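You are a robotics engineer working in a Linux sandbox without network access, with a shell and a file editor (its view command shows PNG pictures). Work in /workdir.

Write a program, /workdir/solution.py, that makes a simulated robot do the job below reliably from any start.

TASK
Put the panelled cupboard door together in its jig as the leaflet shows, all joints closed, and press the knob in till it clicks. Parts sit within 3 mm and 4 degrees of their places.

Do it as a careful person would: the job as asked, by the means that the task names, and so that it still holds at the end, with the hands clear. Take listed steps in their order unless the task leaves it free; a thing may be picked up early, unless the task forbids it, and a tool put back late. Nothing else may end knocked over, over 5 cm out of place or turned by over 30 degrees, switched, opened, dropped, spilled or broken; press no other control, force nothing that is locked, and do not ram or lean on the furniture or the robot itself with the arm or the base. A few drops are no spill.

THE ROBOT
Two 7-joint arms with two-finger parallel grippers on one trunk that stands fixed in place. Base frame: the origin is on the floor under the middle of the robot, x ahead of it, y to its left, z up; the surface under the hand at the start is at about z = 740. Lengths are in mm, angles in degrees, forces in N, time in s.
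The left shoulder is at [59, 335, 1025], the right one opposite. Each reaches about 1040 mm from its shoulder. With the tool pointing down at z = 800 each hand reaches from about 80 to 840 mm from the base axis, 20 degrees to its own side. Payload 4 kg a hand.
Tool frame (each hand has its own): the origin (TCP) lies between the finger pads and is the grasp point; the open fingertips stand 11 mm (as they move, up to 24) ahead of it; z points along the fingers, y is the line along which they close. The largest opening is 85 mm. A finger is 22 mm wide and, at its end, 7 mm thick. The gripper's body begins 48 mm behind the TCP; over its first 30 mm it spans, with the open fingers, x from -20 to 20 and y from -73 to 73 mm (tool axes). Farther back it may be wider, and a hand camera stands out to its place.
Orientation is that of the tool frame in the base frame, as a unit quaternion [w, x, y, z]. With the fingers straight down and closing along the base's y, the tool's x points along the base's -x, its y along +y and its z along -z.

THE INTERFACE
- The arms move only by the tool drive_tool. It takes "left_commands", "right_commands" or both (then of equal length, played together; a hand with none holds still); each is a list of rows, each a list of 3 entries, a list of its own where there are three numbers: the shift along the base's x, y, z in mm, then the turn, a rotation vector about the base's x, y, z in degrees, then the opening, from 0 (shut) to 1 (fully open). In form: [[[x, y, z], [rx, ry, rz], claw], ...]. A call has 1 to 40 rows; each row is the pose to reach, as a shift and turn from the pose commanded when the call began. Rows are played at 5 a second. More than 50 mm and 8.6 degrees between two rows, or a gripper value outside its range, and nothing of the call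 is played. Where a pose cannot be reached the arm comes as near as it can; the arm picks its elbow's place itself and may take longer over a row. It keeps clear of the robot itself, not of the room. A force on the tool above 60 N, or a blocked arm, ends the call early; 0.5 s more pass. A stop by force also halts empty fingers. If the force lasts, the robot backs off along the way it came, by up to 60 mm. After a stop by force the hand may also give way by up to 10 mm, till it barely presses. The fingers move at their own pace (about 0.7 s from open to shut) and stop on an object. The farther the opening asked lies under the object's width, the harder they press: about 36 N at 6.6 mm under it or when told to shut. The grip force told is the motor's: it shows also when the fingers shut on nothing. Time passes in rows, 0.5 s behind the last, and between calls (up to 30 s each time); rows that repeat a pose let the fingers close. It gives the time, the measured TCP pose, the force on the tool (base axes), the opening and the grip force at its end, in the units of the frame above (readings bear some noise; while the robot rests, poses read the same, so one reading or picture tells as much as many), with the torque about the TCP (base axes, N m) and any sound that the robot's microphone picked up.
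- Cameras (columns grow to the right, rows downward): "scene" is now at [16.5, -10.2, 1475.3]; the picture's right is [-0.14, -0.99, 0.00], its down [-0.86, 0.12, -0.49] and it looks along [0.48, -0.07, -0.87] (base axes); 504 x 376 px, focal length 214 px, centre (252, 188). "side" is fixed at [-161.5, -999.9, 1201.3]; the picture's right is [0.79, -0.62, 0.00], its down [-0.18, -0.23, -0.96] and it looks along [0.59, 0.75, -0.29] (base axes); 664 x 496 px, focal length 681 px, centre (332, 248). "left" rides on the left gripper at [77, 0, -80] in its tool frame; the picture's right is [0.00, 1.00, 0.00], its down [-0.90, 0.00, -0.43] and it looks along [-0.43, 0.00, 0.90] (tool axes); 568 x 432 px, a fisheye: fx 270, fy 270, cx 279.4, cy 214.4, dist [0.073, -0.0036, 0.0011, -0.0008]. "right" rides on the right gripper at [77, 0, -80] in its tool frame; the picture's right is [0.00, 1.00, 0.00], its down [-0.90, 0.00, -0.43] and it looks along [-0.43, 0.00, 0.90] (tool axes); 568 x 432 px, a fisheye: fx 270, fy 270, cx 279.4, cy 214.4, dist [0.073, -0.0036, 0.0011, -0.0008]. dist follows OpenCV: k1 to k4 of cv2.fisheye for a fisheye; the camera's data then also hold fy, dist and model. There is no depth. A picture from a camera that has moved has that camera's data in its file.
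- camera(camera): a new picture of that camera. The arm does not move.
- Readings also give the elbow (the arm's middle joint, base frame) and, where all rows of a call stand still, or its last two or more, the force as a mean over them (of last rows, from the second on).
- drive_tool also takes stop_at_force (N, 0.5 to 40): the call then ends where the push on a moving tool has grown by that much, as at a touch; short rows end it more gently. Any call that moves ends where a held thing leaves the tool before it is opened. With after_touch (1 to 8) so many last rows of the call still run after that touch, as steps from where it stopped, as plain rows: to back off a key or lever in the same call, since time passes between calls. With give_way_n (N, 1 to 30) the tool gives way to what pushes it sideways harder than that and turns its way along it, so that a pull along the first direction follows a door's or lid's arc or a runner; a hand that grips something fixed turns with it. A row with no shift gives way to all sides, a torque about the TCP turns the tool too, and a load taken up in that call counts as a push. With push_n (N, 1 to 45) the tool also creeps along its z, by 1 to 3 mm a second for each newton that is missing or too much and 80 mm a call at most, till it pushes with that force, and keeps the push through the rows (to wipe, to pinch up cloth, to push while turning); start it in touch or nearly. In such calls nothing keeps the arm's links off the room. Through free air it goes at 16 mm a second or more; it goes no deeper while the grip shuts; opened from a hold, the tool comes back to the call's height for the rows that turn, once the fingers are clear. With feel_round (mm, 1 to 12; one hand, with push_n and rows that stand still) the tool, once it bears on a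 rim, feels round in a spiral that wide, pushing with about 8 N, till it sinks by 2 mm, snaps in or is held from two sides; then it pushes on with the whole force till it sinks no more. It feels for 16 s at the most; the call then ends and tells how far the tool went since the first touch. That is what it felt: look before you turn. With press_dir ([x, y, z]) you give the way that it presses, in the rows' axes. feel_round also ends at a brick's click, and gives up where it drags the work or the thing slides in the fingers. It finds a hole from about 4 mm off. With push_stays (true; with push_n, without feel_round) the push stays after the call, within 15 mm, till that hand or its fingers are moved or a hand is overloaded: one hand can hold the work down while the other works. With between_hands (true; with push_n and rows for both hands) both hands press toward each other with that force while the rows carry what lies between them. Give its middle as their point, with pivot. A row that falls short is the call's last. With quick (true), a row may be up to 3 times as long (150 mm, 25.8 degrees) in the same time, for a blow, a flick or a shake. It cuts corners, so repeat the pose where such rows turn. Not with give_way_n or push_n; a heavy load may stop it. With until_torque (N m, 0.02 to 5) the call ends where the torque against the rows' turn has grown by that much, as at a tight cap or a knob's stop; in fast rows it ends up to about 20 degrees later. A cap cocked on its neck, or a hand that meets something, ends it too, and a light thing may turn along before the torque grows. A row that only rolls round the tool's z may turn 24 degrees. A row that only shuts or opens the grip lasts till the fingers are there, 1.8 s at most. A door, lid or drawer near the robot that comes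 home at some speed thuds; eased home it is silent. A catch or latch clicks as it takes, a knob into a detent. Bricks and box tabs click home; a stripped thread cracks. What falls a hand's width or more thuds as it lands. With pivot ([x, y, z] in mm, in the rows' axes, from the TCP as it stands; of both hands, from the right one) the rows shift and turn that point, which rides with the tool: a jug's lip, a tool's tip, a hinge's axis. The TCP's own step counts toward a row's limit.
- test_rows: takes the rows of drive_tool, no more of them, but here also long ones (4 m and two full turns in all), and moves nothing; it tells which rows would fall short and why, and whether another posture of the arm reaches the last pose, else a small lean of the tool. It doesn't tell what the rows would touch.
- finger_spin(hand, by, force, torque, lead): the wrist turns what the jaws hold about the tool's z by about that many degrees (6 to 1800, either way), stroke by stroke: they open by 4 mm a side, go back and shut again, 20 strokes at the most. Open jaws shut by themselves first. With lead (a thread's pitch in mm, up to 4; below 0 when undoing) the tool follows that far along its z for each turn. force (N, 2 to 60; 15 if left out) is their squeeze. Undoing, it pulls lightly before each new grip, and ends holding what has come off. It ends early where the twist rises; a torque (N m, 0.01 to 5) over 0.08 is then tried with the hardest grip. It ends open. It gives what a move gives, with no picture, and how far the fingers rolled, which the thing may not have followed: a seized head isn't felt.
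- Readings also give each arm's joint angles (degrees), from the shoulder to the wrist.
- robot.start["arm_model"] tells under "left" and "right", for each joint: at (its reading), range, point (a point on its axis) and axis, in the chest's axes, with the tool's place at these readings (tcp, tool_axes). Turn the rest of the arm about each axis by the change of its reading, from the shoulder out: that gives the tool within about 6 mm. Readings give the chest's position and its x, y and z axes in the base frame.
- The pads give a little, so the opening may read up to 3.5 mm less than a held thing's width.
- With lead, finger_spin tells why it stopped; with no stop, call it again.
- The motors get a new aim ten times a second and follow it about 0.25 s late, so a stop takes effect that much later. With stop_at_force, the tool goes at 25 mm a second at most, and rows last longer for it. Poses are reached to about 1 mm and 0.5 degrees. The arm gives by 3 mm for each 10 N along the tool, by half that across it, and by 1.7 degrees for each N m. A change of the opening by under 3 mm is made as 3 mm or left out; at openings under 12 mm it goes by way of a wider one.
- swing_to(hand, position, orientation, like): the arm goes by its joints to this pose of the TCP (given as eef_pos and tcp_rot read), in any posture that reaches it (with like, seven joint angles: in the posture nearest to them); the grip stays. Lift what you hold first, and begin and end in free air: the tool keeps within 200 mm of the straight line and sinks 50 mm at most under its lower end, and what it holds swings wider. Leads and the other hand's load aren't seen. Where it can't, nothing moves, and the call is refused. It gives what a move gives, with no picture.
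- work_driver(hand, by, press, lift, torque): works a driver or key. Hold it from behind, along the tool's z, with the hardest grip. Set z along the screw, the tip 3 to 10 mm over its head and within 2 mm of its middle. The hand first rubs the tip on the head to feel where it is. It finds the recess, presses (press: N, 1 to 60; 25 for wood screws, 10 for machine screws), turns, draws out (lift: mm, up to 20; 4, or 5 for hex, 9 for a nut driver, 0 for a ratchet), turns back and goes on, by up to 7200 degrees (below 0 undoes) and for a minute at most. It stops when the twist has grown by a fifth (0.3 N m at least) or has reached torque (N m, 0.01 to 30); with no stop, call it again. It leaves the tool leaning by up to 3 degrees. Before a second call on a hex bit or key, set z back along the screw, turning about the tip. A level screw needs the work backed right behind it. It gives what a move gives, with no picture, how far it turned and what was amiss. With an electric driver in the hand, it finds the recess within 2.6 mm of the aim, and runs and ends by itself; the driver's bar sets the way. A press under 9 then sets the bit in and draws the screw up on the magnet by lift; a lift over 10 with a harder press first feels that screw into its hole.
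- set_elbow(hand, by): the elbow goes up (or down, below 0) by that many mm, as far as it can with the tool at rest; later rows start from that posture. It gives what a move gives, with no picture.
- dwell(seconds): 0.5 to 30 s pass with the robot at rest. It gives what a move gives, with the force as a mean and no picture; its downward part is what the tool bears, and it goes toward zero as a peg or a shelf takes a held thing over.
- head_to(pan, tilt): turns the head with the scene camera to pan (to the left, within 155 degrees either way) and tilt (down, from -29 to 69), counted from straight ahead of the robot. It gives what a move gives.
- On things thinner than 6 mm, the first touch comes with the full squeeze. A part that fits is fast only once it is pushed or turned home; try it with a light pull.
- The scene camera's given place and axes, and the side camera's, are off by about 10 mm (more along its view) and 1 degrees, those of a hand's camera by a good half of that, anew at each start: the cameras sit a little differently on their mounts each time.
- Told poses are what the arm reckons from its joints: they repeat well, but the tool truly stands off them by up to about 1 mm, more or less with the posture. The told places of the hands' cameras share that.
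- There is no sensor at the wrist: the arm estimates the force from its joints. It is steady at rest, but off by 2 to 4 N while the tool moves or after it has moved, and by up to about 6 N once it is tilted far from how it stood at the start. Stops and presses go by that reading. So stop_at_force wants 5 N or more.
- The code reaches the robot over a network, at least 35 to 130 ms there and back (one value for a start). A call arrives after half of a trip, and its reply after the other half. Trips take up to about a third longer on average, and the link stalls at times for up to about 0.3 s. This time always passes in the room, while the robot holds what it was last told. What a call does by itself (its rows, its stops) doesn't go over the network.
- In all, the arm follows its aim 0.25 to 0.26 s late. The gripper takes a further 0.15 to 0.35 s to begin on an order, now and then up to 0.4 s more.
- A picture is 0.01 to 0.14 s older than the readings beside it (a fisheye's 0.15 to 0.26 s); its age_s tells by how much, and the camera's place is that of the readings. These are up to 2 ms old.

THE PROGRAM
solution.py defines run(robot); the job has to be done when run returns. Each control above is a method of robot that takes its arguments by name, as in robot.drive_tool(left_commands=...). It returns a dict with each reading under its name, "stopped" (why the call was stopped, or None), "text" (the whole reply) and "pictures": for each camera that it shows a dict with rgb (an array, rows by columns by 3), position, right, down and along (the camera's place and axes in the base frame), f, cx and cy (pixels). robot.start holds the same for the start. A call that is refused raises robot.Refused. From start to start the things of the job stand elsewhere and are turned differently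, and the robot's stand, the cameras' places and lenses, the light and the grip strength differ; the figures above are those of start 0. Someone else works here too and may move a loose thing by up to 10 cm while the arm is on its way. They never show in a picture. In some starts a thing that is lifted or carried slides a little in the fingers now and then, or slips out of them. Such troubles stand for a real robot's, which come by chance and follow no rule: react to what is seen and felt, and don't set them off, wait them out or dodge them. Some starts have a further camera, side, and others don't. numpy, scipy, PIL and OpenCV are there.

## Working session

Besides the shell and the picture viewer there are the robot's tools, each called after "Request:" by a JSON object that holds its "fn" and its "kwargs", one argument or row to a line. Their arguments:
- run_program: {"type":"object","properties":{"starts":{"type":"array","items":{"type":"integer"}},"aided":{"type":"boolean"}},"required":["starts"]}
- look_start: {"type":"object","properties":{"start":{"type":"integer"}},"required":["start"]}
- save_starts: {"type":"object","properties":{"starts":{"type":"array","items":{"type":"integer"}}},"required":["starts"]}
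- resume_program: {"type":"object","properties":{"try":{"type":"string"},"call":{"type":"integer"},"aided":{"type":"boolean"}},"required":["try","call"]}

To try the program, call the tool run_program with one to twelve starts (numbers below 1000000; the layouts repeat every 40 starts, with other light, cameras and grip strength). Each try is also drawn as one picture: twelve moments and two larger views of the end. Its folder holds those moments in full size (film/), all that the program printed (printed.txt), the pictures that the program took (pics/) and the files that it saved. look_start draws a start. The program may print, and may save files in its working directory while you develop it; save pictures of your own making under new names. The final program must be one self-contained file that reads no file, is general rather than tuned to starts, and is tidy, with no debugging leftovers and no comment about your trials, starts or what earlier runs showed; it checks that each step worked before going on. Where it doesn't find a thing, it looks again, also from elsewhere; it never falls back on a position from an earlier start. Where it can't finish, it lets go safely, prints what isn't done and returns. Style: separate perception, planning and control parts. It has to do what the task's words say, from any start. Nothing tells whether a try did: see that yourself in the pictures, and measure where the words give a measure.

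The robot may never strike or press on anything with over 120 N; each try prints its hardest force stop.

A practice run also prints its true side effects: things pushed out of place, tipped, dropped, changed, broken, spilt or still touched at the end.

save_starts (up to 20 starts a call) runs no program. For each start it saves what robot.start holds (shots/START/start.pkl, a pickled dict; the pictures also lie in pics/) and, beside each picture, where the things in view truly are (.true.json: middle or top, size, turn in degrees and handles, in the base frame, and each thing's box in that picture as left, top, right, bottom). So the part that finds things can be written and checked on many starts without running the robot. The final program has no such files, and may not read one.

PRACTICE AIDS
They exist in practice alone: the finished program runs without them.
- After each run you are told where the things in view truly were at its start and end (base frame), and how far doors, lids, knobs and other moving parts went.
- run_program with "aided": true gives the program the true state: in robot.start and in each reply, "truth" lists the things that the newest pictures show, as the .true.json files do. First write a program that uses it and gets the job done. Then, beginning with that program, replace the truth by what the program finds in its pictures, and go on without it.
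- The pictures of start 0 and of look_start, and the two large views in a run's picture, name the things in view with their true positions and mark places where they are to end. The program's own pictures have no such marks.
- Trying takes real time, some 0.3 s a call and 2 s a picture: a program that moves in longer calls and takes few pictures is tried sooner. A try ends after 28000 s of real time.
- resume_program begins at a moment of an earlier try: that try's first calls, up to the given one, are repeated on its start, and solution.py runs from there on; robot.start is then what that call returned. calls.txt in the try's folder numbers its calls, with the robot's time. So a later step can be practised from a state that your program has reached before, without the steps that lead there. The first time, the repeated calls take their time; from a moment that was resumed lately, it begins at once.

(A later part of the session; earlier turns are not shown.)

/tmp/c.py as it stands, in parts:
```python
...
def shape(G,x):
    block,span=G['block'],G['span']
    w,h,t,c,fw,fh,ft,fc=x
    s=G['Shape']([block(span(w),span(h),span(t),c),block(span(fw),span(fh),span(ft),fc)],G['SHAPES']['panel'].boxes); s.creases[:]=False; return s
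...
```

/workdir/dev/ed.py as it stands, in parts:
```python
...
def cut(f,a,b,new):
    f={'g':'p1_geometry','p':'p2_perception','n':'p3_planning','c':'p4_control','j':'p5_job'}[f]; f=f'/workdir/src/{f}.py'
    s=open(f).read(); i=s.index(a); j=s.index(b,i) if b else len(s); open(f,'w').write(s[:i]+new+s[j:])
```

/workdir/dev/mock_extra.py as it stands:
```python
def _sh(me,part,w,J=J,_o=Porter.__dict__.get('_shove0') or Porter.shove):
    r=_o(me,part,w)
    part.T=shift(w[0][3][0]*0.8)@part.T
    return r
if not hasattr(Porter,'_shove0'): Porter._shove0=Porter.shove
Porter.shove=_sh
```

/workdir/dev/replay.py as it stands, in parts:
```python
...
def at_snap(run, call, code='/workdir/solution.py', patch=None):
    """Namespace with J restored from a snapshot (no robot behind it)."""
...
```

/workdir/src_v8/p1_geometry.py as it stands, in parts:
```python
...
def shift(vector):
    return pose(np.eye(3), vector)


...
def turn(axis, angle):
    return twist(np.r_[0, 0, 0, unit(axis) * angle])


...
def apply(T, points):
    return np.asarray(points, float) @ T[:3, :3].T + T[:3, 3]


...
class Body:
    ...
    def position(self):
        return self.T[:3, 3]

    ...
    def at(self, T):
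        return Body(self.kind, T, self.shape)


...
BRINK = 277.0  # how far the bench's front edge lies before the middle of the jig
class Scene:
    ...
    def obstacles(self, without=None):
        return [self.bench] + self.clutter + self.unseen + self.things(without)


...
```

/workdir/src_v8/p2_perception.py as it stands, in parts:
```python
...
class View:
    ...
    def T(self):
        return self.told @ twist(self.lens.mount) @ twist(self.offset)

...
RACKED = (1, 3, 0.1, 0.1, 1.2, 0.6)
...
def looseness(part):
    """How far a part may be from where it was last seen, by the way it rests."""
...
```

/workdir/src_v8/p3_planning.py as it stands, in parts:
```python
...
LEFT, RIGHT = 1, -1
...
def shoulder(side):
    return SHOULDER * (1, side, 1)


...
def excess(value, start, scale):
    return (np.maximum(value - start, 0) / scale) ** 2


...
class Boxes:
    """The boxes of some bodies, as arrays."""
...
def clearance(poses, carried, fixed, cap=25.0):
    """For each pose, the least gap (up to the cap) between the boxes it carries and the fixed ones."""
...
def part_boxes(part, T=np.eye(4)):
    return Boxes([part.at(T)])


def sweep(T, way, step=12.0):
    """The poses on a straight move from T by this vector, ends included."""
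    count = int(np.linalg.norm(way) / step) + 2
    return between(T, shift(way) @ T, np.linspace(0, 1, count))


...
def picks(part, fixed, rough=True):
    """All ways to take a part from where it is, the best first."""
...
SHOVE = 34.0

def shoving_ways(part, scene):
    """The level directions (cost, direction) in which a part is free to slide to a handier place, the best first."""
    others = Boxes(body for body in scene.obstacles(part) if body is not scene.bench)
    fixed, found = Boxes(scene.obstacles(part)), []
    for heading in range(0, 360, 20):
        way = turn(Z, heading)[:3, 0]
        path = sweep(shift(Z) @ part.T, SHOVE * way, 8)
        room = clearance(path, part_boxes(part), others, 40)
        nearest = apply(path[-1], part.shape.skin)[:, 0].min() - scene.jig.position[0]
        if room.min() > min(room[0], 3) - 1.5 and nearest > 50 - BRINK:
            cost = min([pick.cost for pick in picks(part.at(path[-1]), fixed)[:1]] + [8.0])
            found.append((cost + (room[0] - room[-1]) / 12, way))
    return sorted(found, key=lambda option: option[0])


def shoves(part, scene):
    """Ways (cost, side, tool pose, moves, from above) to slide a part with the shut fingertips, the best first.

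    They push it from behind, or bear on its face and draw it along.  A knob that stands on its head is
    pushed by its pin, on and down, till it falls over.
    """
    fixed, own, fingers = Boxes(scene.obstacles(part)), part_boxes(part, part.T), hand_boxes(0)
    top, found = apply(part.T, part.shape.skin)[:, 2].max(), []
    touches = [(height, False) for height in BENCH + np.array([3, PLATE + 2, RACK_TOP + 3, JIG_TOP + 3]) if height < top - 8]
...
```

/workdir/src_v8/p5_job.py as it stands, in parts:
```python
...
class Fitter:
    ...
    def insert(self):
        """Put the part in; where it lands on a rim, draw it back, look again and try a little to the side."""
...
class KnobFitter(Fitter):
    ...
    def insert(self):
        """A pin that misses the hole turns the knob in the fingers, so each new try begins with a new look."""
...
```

```bash
cd /workdir; cat /tmp/k2.py; cat dev/replay.py; cat dev/ed.py; cat dev/build.py; cat dev/lg.sh; cat dev/hooks.py
```

```text
import sys; sys.path.insert(0,'/workdir/dev')
from replay import *
G=at_snap(sys.argv[1],int(sys.argv[2])); globals().update(G)
sc=J.scene
for p in sc.loose:
    if p.kind.endswith(sys.argv[3]):
        o=picks(p,Boxes(sc.obstacles(p))); print(p.kind,p.position,p.T[:3,0],p.T[:3,2],len(o),[(round(x.cost,1),x.grip.width,x.side,x.tool(p)[:3,2].round(2)) for x in o[:3]])
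        for s in J.open_slots():
            if s.kind==p.kind: print(s.name,[round(x.cost,1) for x in J.plans(p,s)[:2]],[round(x.cost,1) for x in J.plans(p,s,passing=True)[:2]])
        print('shifts',[(round(c,1),g[:3,3]) for c,_,g in shifts_for(p,o,sc,lambda T:0)[:2]] if o else None)
        print('ways',[(round(c,1),w) for c,w in shoving_ways(p,sc)[:4]]); print('shoves',len(shoves(p,sc)))
print([(b.kind,b.position.round(),b.shape.boxes[0,1].round()) for b in sc.clutter+sc.unseen])
for p in sc.loose:
    if p.kind.endswith(sys.argv[3]):
        for c,side,tool,way,up in shoves(p,sc)[:5]: print(up,round(c,1),side,tool[:3,3].round(),tool[:3,2].round(2),tool[:3,0].round(2),way.round(2))
"""replay(run_dir, upto) -> namespace, joiner : replays a tape through the run's own solution.py"""
import pickle, os, sys
class Stop(BaseException): pass
class Player:
    class Refused(Exception): pass
    def __init__(s, start, tape, upto): s.start, s.tape, s.upto, s.n = start, tape, upto, 0
    def __getattr__(s, name):
        def f(**kw):
            if s.n >= s.upto or s.n >= len(s.tape): raise Stop()
            nm, k, rep = s.tape[s.n]; s.n += 1
            if nm != name: raise RuntimeError(f'tape diverged at {s.n}: {nm} vs {name}')
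            if isinstance(rep, tuple): raise s.Refused(rep[1])
            return rep
        return f
def replay(run, upto=10**9, code=None, patch=None):
    os.environ['REPLAY'] = '1'
    G = {'__name__': 'sol'}
    exec(compile(open(code or f'/workdir/runs/{run}/solution.py').read(), 'sol', 'exec'), G)
    for line in open('/workdir/dev/dbg.py').read().split('\n')[:0]: pass
    exec('\n'.join(l for l in open('/workdir/dev/dbg.py').read().split('\n') if not l.startswith('for _f in')), G)
    if patch: exec(patch, G)
    start, tape = pickle.load(open(f'/workdir/runs/{run}/tape.pkl', 'rb'))
    rec = G['_Rec'](Player(start, tape, upto)); J = G['Joiner'](rec)
    G['J'] = J; G['TAPE'] = tape
    try: J.work()
    except Stop: pass
    except G['Trouble'] as e: print('trouble', e)
    return G
import functools
@functools.lru_cache(maxsize=1)
def _tape(run): return pickle.load(open(f'/workdir/runs/{run}/tape.pkl', 'rb'))
def at_snap(run, call, code='/workdir/solution.py', patch=None):
    """Namespace with J restored from a snapshot (no robot behind it)."""
    os.environ['REPLAY'] = '1'
    G = {'__name__': 'sol'}
    exec(compile(open(code).read(), 'sol', 'exec'), G)
    exec('\n'.join(l for l in open('/workdir/dev/dbg.py').read().split('\n') if not l.startswith('for _f in')), G)
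    if patch: exec(patch, G)
    start, tape = _tape(run); st, snaps = pickle.load(open(f'/workdir/runs/{run}/snaps.pkl', 'rb'))
    real = [i for i, t in enumerate(tape) if not isinstance(t[2], tuple)]
    J = G['Joiner'](Player(st, tape, 0)); G['_restore'](J.rig, J.scene, snaps[call]); k = real[call-1]
    J.rig.read(next(t[2] for t in tape[k::-1] if isinstance(t[2], dict) and 'left_eef_pos' in t[2]))
    G['J'], G['TAPE'], G['K'] = J, tape, k+1
    return G
def views_between(G, a, b):
    """Views of the tape's entries a..b (log numbering), with J's lenses."""
    J, out = G['J'], []
    keep = {s: (h.load, h.held) for s, h in J.rig.hands.items()}
    for n, (nm, k, rep) in enumerate(G['TAPE'][:b], 1):
        if isinstance(rep, tuple): continue
        if 'left_eef_pos' in rep and n >= a - 3: J.rig.read(rep)
        if nm == 'camera' and n >= a:
            h = J.rig.hands[1 if k['camera'] == 'left' else -1]
            v = G['View'](rep['pictures'][k['camera']], h.lens, h.bodies(own_view=True) + h.other.bodies()); v.n = n; out.append(v)
    return out
def sub(f,a,b,n=1):
    f={'g':'p1_geometry','p':'p2_perception','n':'p3_planning','c':'p4_control','j':'p5_job'}[f]; f=f'/workdir/src/{f}.py'
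    s=open(f).read(); assert s.count(a)>=1,(f,a); open(f,'w').write(s.replace(a,b) if n==0 else s.replace(a,b,n))
def cut(f,a,b,new):
    f={'g':'p1_geometry','p':'p2_perception','n':'p3_planning','c':'p4_control','j':'p5_job'}[f]; f=f'/workdir/src/{f}.py'
    s=open(f).read(); i=s.index(a); j=s.index(b,i) if b else len(s); open(f,'w').write(s[:i]+new+s[j:])
"""build.py [final] [extra.py ...] [resume=RUN:CALL]"""
import glob,sys,pickle
src=''.join(open(f).read() for f in sorted(glob.glob('/workdir/src/p[1-5]*.py')))
if 'final' not in sys.argv:
    extra=''.join(open(a).read() for a in sys.argv[1:] if a.endswith('.py'))
    snap=None; many=[]
    for a in sys.argv[1:]:
        if a.startswith('resume='):
            run,call=a[7:].split(':'); start,snaps=pickle.load(open(f'/workdir/runs/{run}/snaps.pkl','rb')); snap=(start,snaps[int(call)],int(call))
            tape=[t for t in pickle.load(open(f'/workdir/runs/{run}/tape.pkl','rb'))[1] if not isinstance(t[2],tuple)]
            first=min(snaps) if 'resumed' in run or min(snaps)>200 else 0
            rep=[t[2] for t in tape[:int(call)-first] if 'left_eef_pos' in t[2]]
            many.append((list(rep[-1]['left_eef_pos'])+list(rep[-1]['right_eef_pos']) if rep else [0]*6,snap))
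    src+='\n_MANY = %r'%(many if len(many)>1 else [])+'\n_SNAP = %r\n_HOOKS = %r\n'%(snap,open('/workdir/dev/snap.py').read()+open('/workdir/dev/hooks.py').read()+extra)+open('/workdir/dev/tail.py').read()
open('/workdir/solution.py','w').write(src)
compile(src,'solution.py','exec'); print(len(src.split('\n')),'lines')
#!/bin/bash
# lg.sh RUN from to [pattern]
awk -v a=$2 -v b=$3 '{n=$0; sub(/^\[ */,"",n); n=n+0; if (n>=a && n<=b) print}' /workdir/runs/$1/log.txt | grep -E "${4:-DROP|TROUBLE|STRAY|TAKE|LAY|shut|CLOSED|place|feel|snap|SHOVE|STOPPED}" | cut -c1-${W:-165}
_FR=[None]
_wrap(_G,'fit',before=lambda v,f,*a,**k: _FR.__setitem__(0,f))
_wrap(_G,'calibrate',lambda r,s,v,j,l: dlog('calibrate %.2f'%r,len(v),j.position,_rv(j.T),[x.mount for x in l]))
_wrap(Scout,'take_stock',lambda r,s,me,*a: [dlog('  stock',b.kind,b.position,b.T[:3,0],b.T[:3,1]) for b in me.scene.loose]+[dlog('  clutter',[(b.position[:2].round().tolist(),b.shape.boxes[0,1].round().tolist()) for b in me.scene.clutter])])
_wrap(_G,'groove_depth',lambda r,s,*a: dlog('  groove %.2f'%r))
_wrap(_G,'likeliest',lambda r,s,v,g,t,*a: g[0][0].kind=='knob' and dlog('  likeliest',g[0][0].kind,r.position if r else None))
_wrap(Joiner,'install',before=lambda me,pl: pl and dlog('INSTALL',pl[0].slot.name,'%.1f'%pl[0].cost))
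_wrap(Porter,'lay_down',before=lambda me,h,g: dlog('LAY',h.load.kind,g[:3,3],g[:3,0]))
_wrap(Porter,'hand_over',before=lambda me,h,p: dlog('HANDOVER',p.meeting[:3,3],p.meeting[:3,0],p.pick.grip.T[:3,3],p.grip.T[:3,3]))
_wrap(Scout,'measure_load',before=lambda me,h,*a,**k: h.held.copy(),after=lambda r,s,me,h,v,*a,**k: dlog('  load',len(v),'moved(tool)',(h.held@inv(s))[:3,3],_rv(h.held@inv(s)),'match %.2f %.2f'%(_FR[0][0].match,_FR[0][0].proof),_FR[0][0].count,'err',_FR[0][0].error[:3],'cam',[np.abs(x.offset[:3]).max().round(1).item() for x in v],'rest',[round(f.match,2) for f in _FR[0][1:]]))
_wrap(Scout,'check_place',before=lambda me,p,*a: p.T.copy(),after=lambda r,s,me,p,*a: dlog('  place',*step_between(s,p.T),'match %.2f'%_FR[0][0].match,_FR[0][0].count))
_wrap(Hand,'feel',before=lambda h,*a: h.T.copy(),after=lambda r,s,h,g,*a: dlog('  feel',h.name,a,r,'went',h.T[:3,3]-s[:3,3],'left',g[:3,3]-h.T[:3,3],'F',h.force))
_wrap(Fitter,'short_of_seat',after=lambda r,*a: dlog('  short %.2f'%r))
_wrap(Trouble,'__init__',before=lambda me,*a: dlog('TROUBLE',*a,'(last fit %.2f %d)'%(_FR[0][0].match,_FR[0][0].count) if _FR[0] else ''))
_wrap(Pilot,'try_travel',after=lambda r,s,me,h,g,*a,**k: r or dlog('  no way',h.name,h.T[:3,3].round(),g[:3,3].round(),g[:3,2]))
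_wrap(Pilot,'view_of',after=lambda r,s,me,p,t,*a,**k: dlog('  post',r and unit(r[0].T[:3,3]-np.atleast_2d(p).mean(0)),unit(t)))
def _sw(r,s,h,g,q):
    e=np.abs(h.joints-q).max()
    if e>15: dlog('  swing off',h.name,q.round(),h.joints.round())
_wrap(Hand,'swing',after=_sw)
_wrap(Porter,'take',before=lambda me,p,o: dlog('TAKE',p.kind,p.position,o[0][0].side,'cost %.1f'%o[0][0].cost,'toolz',o[0][0].tool(p)[:3,2],'w %.0f'%o[0][0].grip.width,'open %.0f'%o[0][0].opening,'rough'*o[0][0].grip.rough),after=lambda r,s,me,p,o: dlog('  taken option',[x[0] for x in o].index(r),'gap',me.rig.hands[r.side].gap,me.rig.hands[r.side].joints.round()))
_wrap(Scout,'looks_home',after=lambda r,s,me,v,p,sl: dlog('  looks_home',r,_FR[0][0].value,'%.2f'%_FR[0][0].match,_FR[0][0].count))
_wrap(Closer,'close',after=lambda r,s,me,p,sl,v: dlog('CLOSED',sl.name))
_wrap(Closer,'push',before=lambda me,p,sl: dlog('PUSH',sl.name))
_wrap(Hand,'shut',after=lambda r,s,h,w: dlog('  shut',h.name,'%.1f'%w,h.gap,h.force))
_wrap(Hand,'with_other',after=lambda r,s,h,*a: dlog('  press',h.T[:3,3],h.force,h.other.T[:3,3],h.other.force))

_wrap(Porter,'shove',before=lambda me,p,w: dlog('SHOVE',p.kind,p.position))
_wrap(Pilot,'approach',after=lambda r,s,*a: dlog('  approach',r[0].name,r[1][:3,3],r[1][:3,2],r[1][:3,1],*r[2:]))
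_wrap(_G,'find_stray',after=lambda r,s,v,k,p,*a: dlog('STRAY',k,p[:2],r and (r.position,r.T[2,:3])))
_wrap(KnobFitter,'probe',after=lambda r,s,me,n: dlog('  probe',np.round(n,1),r,me.hand.T[:3,3],me.hand.force,me.helper.T[:3,3],me.helper.force))
_wrap(_G,'presence',after=lambda r,s,v,b,t: (r<PRESENT.get(b.family,0)+0.12 or b.kind=='panel') and r>0.3 and dlog('    presence',b.kind,b.position.round(),'%.2f'%r))
_wrap(Scout,'check_rails',after=lambda r,s,me,v: me.struck and dlog('STRUCK',[b.position for b in me.struck]))
```

```bash
cd /workdir; grep -n "BRINK" src/*.py; sed -n 225,356p src/p1_geometry.py
```

```text
src/p1_geometry.py:302:BRINK = 277.0  # how far the bench's front edge lies before the middle of the jig
src/p3_planning.py:758:        worth[(room < 14) | (nearest < origin[0] - BRINK + (60 if part.kind == "knob" else 15))] = -np.inf
src/p3_planning.py:823:        if room.min() > min(room[0], 3) - 1.5 and nearest > 50 - BRINK:
src/p4_control.py:268:        brinks = [self.scene.jig.position[0] - BRINK + 70, None] if laden else [None]
src/p5_job.py:62:        bench = [obstacle("unseen", self.scene.jig.T, (-BRINK, 400), span(900), (0, max(heights)))] if heights else []
RACK_FLOOR, RACK_TOP, RACK_PITCH = 8.0, 21.8, 70.0
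EASED = 0.15  # the bars' arrises are eased, so that their outlines look this much smaller


def grooved_bar(length, grooves):
    xs, edge, face = span(length / 2 - EASED), WIDTH / 2 - EASED, THICKNESS / 2 - EASED
    core = (-edge + GROOVE_DEPTH * (grooves > 1), edge - GROOVE_DEPTH * (grooves > 0))
    return [block(xs, span(edge), (GROOVE_WIDTH / 2, face)),
            block(xs, span(edge), (-face, -GROOVE_WIDTH / 2)),
            block(xs, core, span(GROOVE_WIDTH / 2))]


def stile_shape(grooves, drilled=False):
    half = np.array([STILE_LENGTH, WIDTH, THICKNESS]) / 2
    return Shape(grooved_bar(STILE_LENGTH, grooves), [(-half, half)], 5.0,
                 [ring(HOLE_PLACE, HOLE_RADIUS, Z)] * drilled)


def rail_shape(grooves):
    half = np.array([RAIL_LENGTH, WIDTH, THICKNESS]) / 2
    tenons = np.array([half[0] + TENON_LENGTH - EASED, TENON_WIDTH / 2, TENON_THICKNESS / 2])
    ends = [block(xs, span(tenons[1]), span(tenons[2]), 0.8)
            for xs in ((half[0] - 1.5, tenons[0]), (-tenons[0], 1.5 - half[0]))]
    return Shape(grooved_bar(RAIL_LENGTH, grooves) + ends, [(-half, half), (-tenons, tenons)], 3.0)


def panel_shape():
    """A panel's edges are rounded: only its outline is sharp, and that looks a little small."""
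    tongue, field = np.array([[PANEL_WIDTH, PANEL_HEIGHT, PANEL_EDGE], [FIELD_WIDTH, FIELD_HEIGHT, FIELD_THICKNESS]]) / 2
    shape = Shape([block(*map(span, tongue - (1.2, 1.1, 0))), block(*map(span, field - (1.5, 1.5, 0)), 2.6)],
                  [(-tongue, tongue), (-field, field)])
    shape.creases[:] = False
    return shape


def knob_shape():
    return Shape([turned([(HEAD_BACK, 5.5), (-7.9, 12), (0, HEAD_RADIUS), (3.9, 13.1), (8.9, 7)]),
                  turned([(7.9, 7), (13.8, 7)]), turned([(13.8, 7), (17.9, 9.3), (COLLAR, 9.3)]),
                  turned([(COLLAR - 1, 3.7), (PIN_TIP - 1.5, 3.7), (PIN_TIP, 2.4)])], spacing=2.0)


def jig_shape():
    """The jig has its origin on the bench, under the middle of the door, and y along the door."""
    solids, zs = [block(span(44.8), span(171.8), (0, PLATE - 1.2), 0.0, "steel")], (PLATE - 1.4, JIG_TOP)
    for end in (-1, 1):
        solids.append(block(span(10.4), span(8.6, 159.5 * end), zs, 3.3))
        solids += [block(span(11.65, 22.25 * side), span(39.05, 129.15 * end), zs, 3.3) for side in (-1, 1)]
    return Shape(solids)


def rack_shape():
    slot = RACK_PITCH / 2
    parts = [span(55), span(slot - 3.55), (slot + 3.55, 55), (-55, -slot - 3.55)]
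    heights = [(0, RACK_FLOOR)] + [(RACK_FLOOR, RACK_TOP)] * 3
    return Shape([block(xs, span(60), zs) for xs, zs in zip(parts, heights)])


def shelf_shape():
    """The shelf behind the jig, from the foot of its front edge, with room for the leaflet that leans on it."""
    solids = [block((0, 210), span(250), (62, 78))] + [block((10.4, 190), span(8.6, y), (0, 62)) for y in (-230, 230)]
    leaflet = [((x, -212, low), (210, 212, high)) for x, low, high in ((22, 78, 160), (73, 160, 250), (129, 250, 350))]
    return Shape(solids, [(s.vertices.min(0), s.vertices.max(0)) for s in solids] + leaflet, 10.0)


def obstacle(kind, T, xs, ys, zs):
    return Body(kind, T, Shape([block(xs, ys, zs)], has_edges=False))


def make_shapes():
    return {"stile": stile_shape(0), "plain stile": stile_shape(1), "drilled stile": stile_shape(1, True),
            "rail": rail_shape(0), "end rail": rail_shape(1), "middle rail": rail_shape(2),
            "panel": panel_shape(), "knob": knob_shape(), "jig": jig_shape(), "rack": rack_shape(),
            "shelf": shelf_shape()}


SHAPES = make_shapes()
BENCH = 740.0
BRINK = 277.0  # how far the bench's front edge lies before the middle of the jig


class Scene:
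    """What stands where: the jig, things and unseen spaces to keep clear of, loose parts, and the door so far."""

    def __init__(self):
        self.jig = self.rack = None
        self.furniture, self.clutter, self.unseen, self.loose, self.door = [], [], [], [], {}
        self.bench = obstacle("bench", shift(Z * BENCH), (0, 1400), span(1400), (-200, 0))

    def standing(self):
        return [body for body in (self.jig, self.rack) if body] + self.furniture + list(self.door.values())

    def things(self, without=None):
        return self.standing() + [body for body in self.loose if body is not without]

    def obstacles(self, without=None):
        return [self.bench] + self.clutter + self.unseen + self.things(without)


FULL_GAP = 85.0
CAMERA = frame(Y, (-0.43, 0, 0.90), (77, 0, -80))
DOWN = frame(-X, -Z)


def fingertip(gap):
    """How far the fingertips stand ahead of the TCP: the linkage moves them out as it shuts."""
    return np.sqrt(57.5 ** 2 - (gap / 2 - 5.5) ** 2) - 33.0


def finger_boxes(gap):
    tip, inner, boxes = fingertip(gap), gap / 2, []
    for half_x, (y0, y1), (z0, z1) in (
            (11, (inner, inner + 7.5), (tip - 7, tip)),
            (11, (inner, inner + 11), (tip - 20, tip - 7)),
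            (11, (inner, inner + 14), (tip - 39, tip - 20)),
            (17, (inner, inner + 33), (tip - 60, tip - 39)),
            (20, (min(inner, 14), 58 + gap * 0.18), (-108, tip - 60))):
        boxes += [((-half_x, y0, z0), (half_x, y1, z1)), ((-half_x, -y1, z0), (half_x, -y0, z1))]
    return boxes


PALM_BOXES = [((-32, -38, -100), (32, 38, -70)), ((-38, -38, -200), (38, 38, -100)),
              ((-60, -22, -130), (-30, 22, -80)), ((30, -46, -195), (84, 46, -125))]
LENS_BOX = ((38, -24, -130), (108, 24, -74))


@lru_cache(maxsize=None)
def hand_shape(gap, own_view=False):
    """The gripper in its tool frame; a hand's own camera does not see its housing."""
    boxes = finger_boxes(gap) + PALM_BOXES[:3]
    if not own_view:
        boxes += [PALM_BOXES[3], LENS_BOX, ((-44, -44, -350), (44, 44, -200))]
    return Shape([block(*zip(low, high)) for low, high in boxes], has_edges=False)
```

```bash
cd /workdir; for s in 168 174 176 185; do echo == $s; W=150 dev/lg.sh 035_start$s 0 9999 "DROP|TROUBLE|STRAY .*array|SHOVE|approach|CLOSED|Giving" | tail -22; done
```

```text
== 168
[533] SHOVE panel [798.19 -44.36 748.75]
[541]   approach right [ 749.47 -128.75  769.54] [ 0.17  0.3  -0.94] [-0.87  0.5  -0.  ] [array([18.5 , 32.04,  0.  ])] False
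[608] STRAY panel [795.82 -45.81] (array([808.29, -24.21, 748.85]), array([ 0.01, -0.  , -1.  ]))
[608] SHOVE panel [808.29 -24.21 748.85]
[615]   approach right [ 759.57 -108.59  769.54] [ 0.17  0.3  -0.94] [-0.87  0.5  -0.  ] [array([18.5 , 32.04,  0.  ])] False
[686] STRAY panel [805.51 -25.38] (array([818.23,  -5.91, 748.84]), array([-0., -0.,  1.]))
[686] SHOVE panel [818.23  -5.91 748.84]
[690]   approach right [823.48 -83.45 768.34] [ 0.34  0.06 -0.94] [0.93 0.16 0.34] [array([-6.42, 36.44,  0.  ])] False
[760] STRAY panel [817.8   -5.53] (array([813.62,  24.96, 748.97]), array([-0.01, -0.  ,  1.  ]))
[760] SHOVE panel [813.62  24.96 748.97]
[769]   approach left [792.04  99.62 768.34] [ 0.34  0.06 -0.94] [-0.93 -0.16 -0.34] [array([  6.42, -36.44,   0.  ])] False
[830] STRAY panel [812.08  24.04] (array([820.88,  -7.01, 749.26]), array([-0.02,  0.  ,  1.  ]))
[830] SHOVE panel [820.88  -7.01 749.26]
[834]   approach right [825.79 -82.59 768.34] [ 0.34  0.06 -0.94] [0.93 0.16 0.34] [array([-6.42, 36.44,  0.  ])] False
[900] STRAY panel [819.83  -5.84] (array([813.68,  24.67, 748.69]), array([0.01, 0.  , 1.  ]))
[900] TROUBLE no panel can be taken (last fit 0.39 440)
[932] TROUBLE no panel can be taken (last fit 0.87 1129)
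[957] TROUBLE no panel can be taken (last fit 0.88 1128)
[982] TROUBLE no panel can be taken (last fit 0.87 1131)
[1007] TROUBLE no panel can be taken (last fit 0.87 1131)
[1032] TROUBLE no panel can be taken (last fit 0.86 1126)
[1057] TROUBLE no panel can be taken (last fit 0.86 1126)
== 174
[738] STRAY panel [813.87 -11.33] (array([818.35, -12.79, 748.99]), array([-0.  , -0.01,  1.  ]))
[828] SHOVE panel [818.35 -12.79 748.99]
[835]   approach left [766.66  76.75 769.54] [ 0.17 -0.3  -0.94] [-0.87 -0.5  -0.  ] [array([ 18.5 , -32.04,   0.  ])] False
[892] STRAY panel [817.59 -11.36] (array([831.99, -33.04, 749.2 ]), array([-0.01,  0.  , -1.  ]))
[1011] SHOVE panel [831.99 -33.04 749.2 ]
[1015]   approach right [ 810.75 -105.74  768.34] [ 0.34 -0.06 -0.94] [ 0.93 -0.16  0.34] [array([ 6.42, 36.44,  0.  ])] False
[1082] STRAY panel [832.26 -31.77] (array([838.82,  -2.43, 749.66]), array([ 0.02, -0.01, -1.  ]))
[1209] SHOVE panel [838.82  -2.43 749.66]
[1217]   approach right [794.06 -79.95 769.54] [ 0.17  0.3  -0.94] [ 0.87 -0.5  -0.  ] [array([18.5 , 32.04,  0.  ])] False
[1290] STRAY panel [838.55  -1.64] (array([847.56,  14.45, 749.56]), array([ 0.01, -0.01, -1.  ]))
[1415] SHOVE panel [847.56  14.45 749.56]
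[1420]   approach left [769.39 -40.33 768.34] [ 0.22 -0.26 -0.94] [ 0.6  -0.72  0.34] [array([28.34, 23.78,  0.  ])] False
[1488] STRAY panel [847.39  13.47] (array([872.88,  34.09, 748.62]), array([ 0.03, -0.  ,  1.  ]))
[1612] SHOVE panel [872.88  34.09 748.62]
[1619]   approach right [793.68 -32.36 769.54] [ 0.26  0.22 -0.94] [ 0.64 -0.77 -0.  ] [array([28.34, 23.78,  0.  ])] False
[1691] STRAY panel [871.41  34.45] (array([889.94,  47.55, 749.04]), array([ 0.03, -0.01, -1.  ]))
[1840] TROUBLE no panel can be taken (last fit 0.28 672)
[2044] TROUBLE no panel can be taken (last fit 0.30 676)
[2252] TROUBLE no panel can be taken (last fit 0.28 673)
[2458] TROUBLE no panel can be taken (last fit 0.29 667)
[2662] TROUBLE no panel can be taken (last fit 0.30 674)
[2868] TROUBLE no panel can be taken (last fit 0.28 675)
== 176
[578]   approach right [ 806.74 -143.39  805.46] [ 0.22  0.6  -0.77] [ 0.94 -0.34  0.  ] [array([ 34.77, -12.65,   0.  ])] True
[643] STRAY panel [ 812.07 -128.75] (array([ 827.32, -132.28,  756.9 ]), array([ 0.13, -0.08, -0.99]))
[681] STRAY panel [781.72 -64.71] (array([802.75, -47.47, 756.1 ]), array([ 0.09, -0.09,  0.99]))
[753] CLOSED left panel
[753] SHOVE panel [802.75 -47.47 756.1 ]
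[758]   approach right [794.46 -47.47 794.52] [ 0.34  0.   -0.94] [ 0. -1.  0.] [array([37.,  0.,  0.])] True
[844] STRAY panel [802.75 -47.47] (array([824.88, -42.07, 748.78]), array([-0.02, -0.01,  1.  ]))
[844] SHOVE panel [824.88 -42.07 748.78]
[856]   approach right [817.7  -46.21 786.01] [ 0.3   0.17 -0.94] [-0.81 -0.47 -0.34] [array([ 18.5 , -32.04,   0.  ])] True
[930] STRAY panel [824.93 -42.31] (array([845.49, -74.06, 749.02]), array([ 0.03, -0.  ,  1.  ]))
[930] SHOVE panel [845.49 -74.06 749.02]
[935]   approach right [ 793.8  -163.59  769.54] [ 0.17  0.3  -0.94] [-0.87  0.5  -0.  ] [array([18.5 , 32.04,  0.  ])] False
[1010] STRAY panel [841.57 -76.6 ] (array([856.07, -54.67, 748.9 ]), array([-0.03,  0.  ,  1.  ]))
[1010] SHOVE panel [856.07 -54.67 748.9 ]
[1017]   approach right [ 804.37 -144.2   769.54] [ 0.17  0.3  -0.94] [-0.87  0.5  -0.  ] [array([18.5 , 32.04,  0.  ])] False
[1091] STRAY panel [852.54 -57.38] (array([865.54, -34.33, 748.99]), array([ 0.02, -0.  ,  1.  ]))
[1091] TROUBLE no panel can be taken (last fit 0.83 997)
[1121] TROUBLE no panel can be taken (last fit 0.89 902)
[1146] TROUBLE no panel can be taken (last fit 0.87 902)
[1171] TROUBLE no panel can be taken (last fit 0.90 897)
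[1196] TROUBLE no panel can be taken (last fit 0.89 901)
[1221] TROUBLE no panel can be taken (last fit 0.87 901)
== 185
[215] SHOVE drilled stile [898.31 -60.73 750.  ]
[222]   approach right [928.55 -60.73 768.64] [ 0.64 -0.   -0.77] [0. 1. 0.] [array([-37.,   0.,   0.])] False
[323] CLOSED middle rail
[338] DROP end rail [ 719.42 -235.5   890.12]
[340] TROUBLE the end rail slipped out of the right hand (last fit 0.96 132)
[380] SHOVE end rail [ 793.07 -276.58  758.  ]
[386]   approach right [ 723.25 -268.29  791.34] [ 0.   -0.34 -0.94] [-1. -0.  0.] [array([37.,  0.,  0.])] False
[427] SHOVE end rail [ 821.48 -275.67  758.  ]
[436]   approach right [ 733.66 -291.05  790.44] [ 0.22 -0.6  -0.77] [-0.94 -0.34  0.  ] [array([34.77, 12.65,  0.  ])] False
[474] SHOVE end rail [ 821.69 -276.39  758.  ]
[480]   approach right [ 733.87 -291.77  790.44] [ 0.22 -0.6  -0.77] [-0.94 -0.34  0.  ] [array([34.77, 12.65,  0.  ])] False
[517] SHOVE end rail [ 823.03 -277.69  758.  ]
[523]   approach right [ 738.96 -291.71  790.44] [ 0.22 -0.6  -0.77] [-0.94 -0.34  0.  ] [array([34.77, 12.65,  0.  ])] False
[565] SHOVE end rail [ 842.32 -272.01  758.  ]
[575]   approach right [ 758.25 -286.03  790.44] [ 0.22 -0.6  -0.77] [-0.94 -0.34  0.  ] [array([34.77, 12.65,  0.  ])] False
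[662] CLOSED left rail
[662] TROUBLE no end rail can be taken (last fit 0.95 257)
[694] TROUBLE no end rail can be taken (last fit 0.84 605)
[719] TROUBLE no end rail can be taken (last fit 0.84 608)
[744] TROUBLE no end rail can be taken (last fit 0.84 591)
[769] TROUBLE no end rail can be taken (last fit 0.85 593)
[794] TROUBLE no end rail can be taken (last fit 0.85 597)
```

```bash
cd /workdir; cat dev/drops2.py; cat dev/mock.py | head -80
```

```text
_DR={'n':{}, 'rng':None, 'left':None}
_ODDS={'panel':0.7,'knob':0.35,'stile':0.25,'rail':0.15}
_MOST={'panel':2,'knob':1,'stile':1,'rail':1}
def _arm(pick,st,me,part,ways):
    if _DR['rng'] is None: _DR['rng']=np.random.default_rng(int(abs(sum(_REC[0].first['right_eef_pos'])*1000+_REC[0].first['left_eef_pos'][0]*77)))
    rng=_DR['rng']; fam=part.family; _DR['left']=None
    if _DR['n'].get(fam,0)<_MOST[fam] and rng.random()<_ODDS[fam] and getattr(part,'fresh',True): _DR['left']=rng.uniform(15,220)
_wrap(Porter,'take',after=_arm)
_swing0=Hand.swing
def _swing(h,goal,posture):
    if h.load is not None and _DR['left'] is not None and h.other.load is None:
        qs=np.linspace(h.joints,posture,21); Ts=h.chain.forward(qs)[0]
        far=np.r_[0,np.cumsum(np.linalg.norm(np.diff(Ts[:,:3,3],axis=0),axis=1))]
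        ok=np.flatnonzero((far>=_DR['left'])&(np.abs(qs[:,5])>BENT_WRIST+1))
        if len(ok) and _swing0(h,Ts[ok[0]],qs[ok[0]]):
            part=h.load; _DR['left']=None; _DR['n'][part.family]=_DR['n'].get(part.family,0)+1
            dlog('DROP',part.kind,part.position)
            h.load=None; h.claw=min(1.0,(h.gap+5)/85); h.play([h.aim]*4); h.claw=0.0; h.play([h.aim]*6); h.load=part
            h.rig.check_loads()
        else: _DR['left']=max(_DR['left']-far[-1],1)
    return _swing0(h,goal,posture)
Hand.swing=_swing
"""Kinematic dry run of planning and control on true layouts (no pictures)."""
import sys, os, pickle, time
os.environ['REPLAY']='1'; os.environ['OMP_NUM_THREADS']='1'; os.environ['OPENBLAS_NUM_THREADS']='1'
exec(compile(open(os.environ.get('SOL','/workdir/solution.py')).read(),'sol','exec'))
exec('\n'.join(l for l in open('/workdir/dev/dbg.py').read().split('\n') if not l.startswith('for _f in')))
class Fake:
    class Refused(Exception): pass
    def __init__(s,n):
        s.start=pickle.load(open(f'/workdir/shots/{n}/start.pkl','rb')); s.r={k:v for k,v in s.start.items() if k!='pictures'}; s.r['clock']=0; s.width={}; s.swings=0
        s.T={h:qpose(s.start,h) for h in ('left','right')}; s.chain={}
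    def reply(s,text=''):
        for h in s.T:
            x,y,z,w=Rotation.from_matrix(s.T[h][:3,:3]).as_quat(); s.r[h+'_eef_pos']=s.T[h][:3,3].tolist(); s.r[h+'_tcp_rot']=[w,x,y,z]
            s.r[h+'_elbow']=s.chain[h].forward(np.array([s.r[h+'_joint angles']]))[1][0]
        return dict(s.r,stopped=None,text=text)
    def follow(s,h,rows):
        q=np.array(s.r[h+'_joint angles']); T0=s.T[h]; T=T0
        for m,r,c in rows:
            T=pose(Rotation.from_rotvec(r,degrees=True).as_matrix()@T0[:3,:3],T0[:3,3]+m)
            if distance(T,T0)[0]<1e-6 and distance(T,T0)[1]<1e-6: continue
            cost,J=strains(1 if h=='left' else -1,T[None]); d=np.abs(J[0]-q).sum(1)+np.where(np.isfinite(cost[0]),0,1e5)
            if d.min()>=1e5: return None,None
            q=J[0,d.argmin()]
        return T,q
    def drive_tool(s,**k):
        for h in s.T:
            rows=k.get(h+'_commands')
            if rows:
                assert 1<=len(rows)<=40
                T,q=s.follow(h,rows)
                if T is not None: s.T[h]=T; s.r[h+'_joint angles']=q
                s.r[h+'_finger_gap']=rows[-1][2]*85 if rows[-1][2]>0 else s.width[h]
                s.r['clock']+=0.6+0.2*len(rows)
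        return dict(s.reply(),heard='snap')
    def test_rows(s,**k):
        h=list(k)[0].split('_')[0]
        return {'text':'ok' if s.follow(h,k[h+'_commands'])[0] is not None else 'rows fall short'}
    def swing_to(s,hand,position,orientation,like):
        w,x,y,z=orientation; s.T[hand]=pose(Rotation.from_quat([x,y,z,w]).as_matrix(),position); s.r[hand+'_joint angles']=like; s.r['clock']+=3.9; s.swings+=1
        return s.reply()
    def dwell(s,seconds): s.r['clock']+=1; return s.reply()
Joiner.ATTEMPTS=1
def dry(n,edit=None):
    _LOG.clear(); _N[0]=0
    F=Fake(n); rec=_Rec(F); J=Joiner(rec); tr=truth_scene(n)
    if edit: edit(tr)
    for h in J.rig.hands.values(): F.chain[h.name]=h.chain
    def bearings(me):
        for k in ('jig','rack','furniture','clutter','loose'): setattr(me.scene,k,getattr(tr,k))
    Scout.get_bearings=bearings
    Scout.take_stock=lambda me:setattr(me,'up_to_date',True)
    tr.furniture.append(obstacle('wall',tr.furniture[0].T,(125,210),span(900),(0,900)))
    Scout.check_place=Scout.measure_load=lambda *a,**k:None
    Hand.look=lambda h:type('V',(),{'T':h.T@CAMERA})
    def looks_home(me,v,p,sl): p.T=me.scene.jig.T@sl.T; return True
    Scout.looks_home=looks_home
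    if not hasattr(Hand,'_shut'): Hand._shut=Hand.shut
    def shut(h,w): F.width[h.name]=w; return h._shut(w)
    Hand.shut=shut
    exec(open('/workdir/dev/mock_extra.py').read(),globals(),{'F':F,'J':J}) if os.path.exists('/workdir/dev/mock_extra.py') else None
    t=time.process_time(); err=''
    try: J.work(); J.leave()
    except Trouble as e: err='FAIL '+str(e)
    L='\n'.join(_LOG); open(f'/tmp/mock_{n}.txt','w').write(L)
    print(n,'clock %d'%F.r['clock'],'swings',F.swings,'cpu %d'%(time.process_time()-t),'lays',[l.split('LAY ')[1].split(' [')[0] for l in _LOG if 'LAY' in l],'hand',L.count('HANDOVER'),'noway',L.count('no way'),'nopost',L.count('post []'),'costs',[l.split()[-1] for l in _LOG if 'INSTALL' in l],[l[6:70] for l in _LOG if 'TROUBLE' in l][:3],err,flush=True)
    return J
if __name__=='__main__':
    for n in eval(sys.argv[1]): dry(n)
```

```bash
cd /workdir; cat > /tmp/e1.py <<'EOF'
import sys; sys.path.insert(0,'/workdir/dev')
from ed import *
cut('n','def shoving_ways(part, scene):','def shoves(part, scene):','''def remoteness(T):
    """How awkwardly far a part lies from the nearer shoulder."""
    return excess(min(np.linalg.norm((T[:3, 3] - shoulder(side))[:2]) for side in (LEFT, RIGHT)), 620, 55)


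def shoving_ways(part, scene):
    """The level directions (cost, direction) in which a part is free to slide to a handier place, the best first."""
    others = Boxes(body for body in scene.obstacles(part) if body is not scene.bench)
    fixed, found = Boxes(scene.obstacles(part)), []
    for heading in range(0, 360, 20):
        way = turn(Z, heading)[:3, 0]
        path = sweep(shift(Z) @ part.T, SHOVE * way, 8)
        room = clearance(path, part_boxes(part), others, 40)
        nearest = apply(path[-1], part.shape.skin)[:, 0].min() - scene.jig.position[0]
        if room.min() > min(room[0], 3) - 1.5 and nearest > 50 - BRINK:
            cost = min([pick.cost for pick in picks(part.at(path[-1]), fixed)[:1]] + [8.0])
            farther = remoteness(path[-1]) - remoteness(part.T)
            if cost < 8 or farther < 1:
                found.append((cost + farther + (room[0] - room[-1]) / 12, way))
    return sorted(found, key=lambda option: option[0])


''')
EOF
python /tmp/e1.py; python dev/build.py
cat > /tmp/k3.py <<'EOF'
import sys,time; sys.path.insert(0,'/workdir/dev')
from replay import *
G=at_snap(sys.argv[1],int(sys.argv[2])); globals().update(G)
sc=J.scene
print('jig',sc.jig.position,'rack',sc.rack.position, list(sc.door))
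p=max([p for p in sc.loose if p.kind.endswith(sys.argv[3])],key=lambda p:p.position[0] if looseness(p) is not RACKED else 0)
for i in range(10):
    t=time.time()
    o=picks(p,Boxes(sc.obstacles(p))); print(i,p.kind,p.position.round(),p.T[:3,0].round(2),len(o),[(round(x.cost,1),x.grip.width,x.side) for x in o[:2]])
    if o and o[0].cost<12: break
    w=shoves(p,sc)
    print('   ways',[(round(c,1),w.round(1).tolist()) for c,w in shoving_ways(p,sc)[:8]])
    if not w: break
    c,side,tool,legs,up=w[0]; print('   shove',round(c,1),side,up,legs[0].round(),'%.1fs'%(time.time()-t))
    p.T=shift(0.8*legs[0]*(1,1,0))@p.T
EOF
(python /tmp/k3.py 035_start168 533 panel > /tmp/a1.txt 2>&1; python /tmp/k3.py 035_start176 844 panel >> /tmp/a1.txt 2>&1) & (python /tmp/k3.py 035_start185 380 rail > /tmp/a2.txt 2>&1;  python /tmp/k3.py 035_start174 828 panel >> /tmp/a2.txt 2>&1); wait; cat /tmp/a1.txt /tmp/a2.txt | cut -c1-260
```

```text
3066 lines
jig [668.39  59.46 740.  ] rack [ 698.32 -215.27  740.  ] ['bottom stile', 'right panel', 'right rail', 'middle rail', 'left rail']
0 panel [798. -44. 749.] [ 1.   -0.01 -0.02] 0 []
   ways [(np.float64(6.6), [-0.5, -0.9, 0.0]), (np.float64(6.8), [-0.8, -0.6, 0.0]), (np.float64(7.3), [-0.2, -1.0, 0.0]), (np.float64(8.5), [-0.8, 0.6, 0.0]), (np.float64(8.5), [0.2, -1.0, 0.0]), (np.float64(8.9), [-0.5, 0.9, 0.0]), (np.float64(9.4), [-0.2, 1
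   shove 8.2 1 False [ -6. -36.   0.] 2.0s
1 panel [793. -74. 749.] [ 1.   -0.01 -0.02] 0 []
   ways [(np.float64(8.4), [-0.5, 0.9, 0.0]), (np.float64(8.7), [-0.2, 1.0, 0.0])]
   shove 9.1 -1 False [-18.  32.   0.] 0.5s
2 panel [778. -48. 749.] [ 1.   -0.01 -0.02] 0 []
   ways [(np.float64(6.8), [-0.2, -1.0, 0.0]), (np.float64(7.2), [0.2, -1.0, 0.0]), (np.float64(8.1), [0.5, -0.9, 0.0]), (np.float64(9.3), [-0.2, 1.0, 0.0])]
   shove 8.5 -1 False [ -6. -36.   0.] 1.0s
3 panel [773. -77. 749.] [ 1.   -0.01 -0.02] 0 []
   ways []
jig [718.78  10.11 740.  ] rack [ 749.15 -264.98  740.  ] ['bottom stile', 'left panel', 'right rail', 'middle rail', 'left rail']
0 panel [825. -42. 749.] [ 0.99  0.12 -0.02] 0 []
   ways [(np.float64(6.8), [0.2, -1.0, 0.0]), (np.float64(7.4), [0.5, -0.9, 0.0])]
   shove 8.5 -1 True [  6. -36.   0.] 0.6s
1 panel [830. -71. 749.] [ 0.99  0.12 -0.02] 0 []
   ways [(np.float64(6.9), [0.2, -1.0, 0.0]), (np.float64(7.5), [0.5, -0.9, 0.0])]
jig [718.95 -89.03 740.  ] rack [ 748.79 -364.06  740.  ] ['bottom stile', 'middle rail']
0 end rail [ 793. -277.  758.] [-0.97 -0.25  0.  ] 0 []
   ways [(np.float64(3.4), [0.9, 0.3, 0.0]), (np.float64(5.8), [-1.0, 0.0, 0.0])]
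jig [667.91   9.55 740.  ] rack [ 697.79 -265.1   740.  ] ['bottom stile', 'right rail', 'middle rail', 'left rail']
0 panel [818. -13. 749.] [ 0.99 -0.16 -0.  ] 0 []
   ways [(np.float64(5.7), [-0.5, -0.9, 0.0]), (np.float64(5.8), [-0.8, -0.6, 0.0]), (np.float64(5.9), [-0.2, -1.0, 0.0]), (np.float64(6.2), [-0.9, -0.3, 0.0]), (np.float64(6.6), [-1.0, 0.0, 0.0]), (np.float64(6.9), [-0.5, 0.9, 0.0]), (np.float64(7.0), [-0.8, 
   shove 6.9 1 False [ -6. -36.   0.] 1.7s
1 panel [813. -42. 749.] [ 0.99 -0.16 -0.  ] 0 []
   ways [(np.float64(6.4), [-0.5, -0.9, 0.0]), (np.float64(6.5), [-0.2, -1.0, 0.0]), (np.float64(6.5), [-0.8, -0.6, 0.0]), (np.float64(6.8), [-0.9, -0.3, 0.0]), (np.float64(7.2), [0.2, -1.0, 0.0]), (np.float64(7.2), [-1.0, 0.0, 0.0]), (np.float64(7.7), [-0.9, 
   shove 7.7 1 False [ -6. -36.   0.] 1.8s
2 panel [808. -71. 749.] [ 0.99 -0.16 -0.  ] 0 []
   ways [(np.float64(6.7), [-0.5, -0.9, 0.0]), (np.float64(6.7), [-0.2, -1.0, 0.0]), (np.float64(6.9), [-0.8, -0.6, 0.0]), (np.float64(7.1), [-0.9, -0.3, 0.0]), (np.float64(7.6), [0.2, -1.0, 0.0]), (np.float64(7.9), [-0.9, 0.3, 0.0]), (np.float64(8.3), [-0.8, 
   shove 8.3 -1 True [ -6. -36.   0.] 1.9s
3 panel [ 803. -100.  749.] [ 0.99 -0.16 -0.  ] 0 []
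   ways [(np.float64(6.8), [-0.5, -0.9, 0.0]), (np.float64(7.1), [-0.8, -0.6, 0.0]), (np.float64(7.4), [-0.2, -1.0, 0.0]), (np.float64(8.4), [0.2, -1.0, 0.0]), (np.float64(8.4), [-0.8, 0.6, 0.0]), (np.float64(8.7), [-0.5, 0.9, 0.0]), (np.float64(9.1), [-0.2, 1
   shove 8.4 -1 True [-19. -32.   0.] 1.8s
4 panel [ 788. -126.  749.] [ 0.99 -0.16 -0.  ] 8 [(np.float64(8.5), 72.0, -1), (np.float64(8.5), 72.0, -1)]
```

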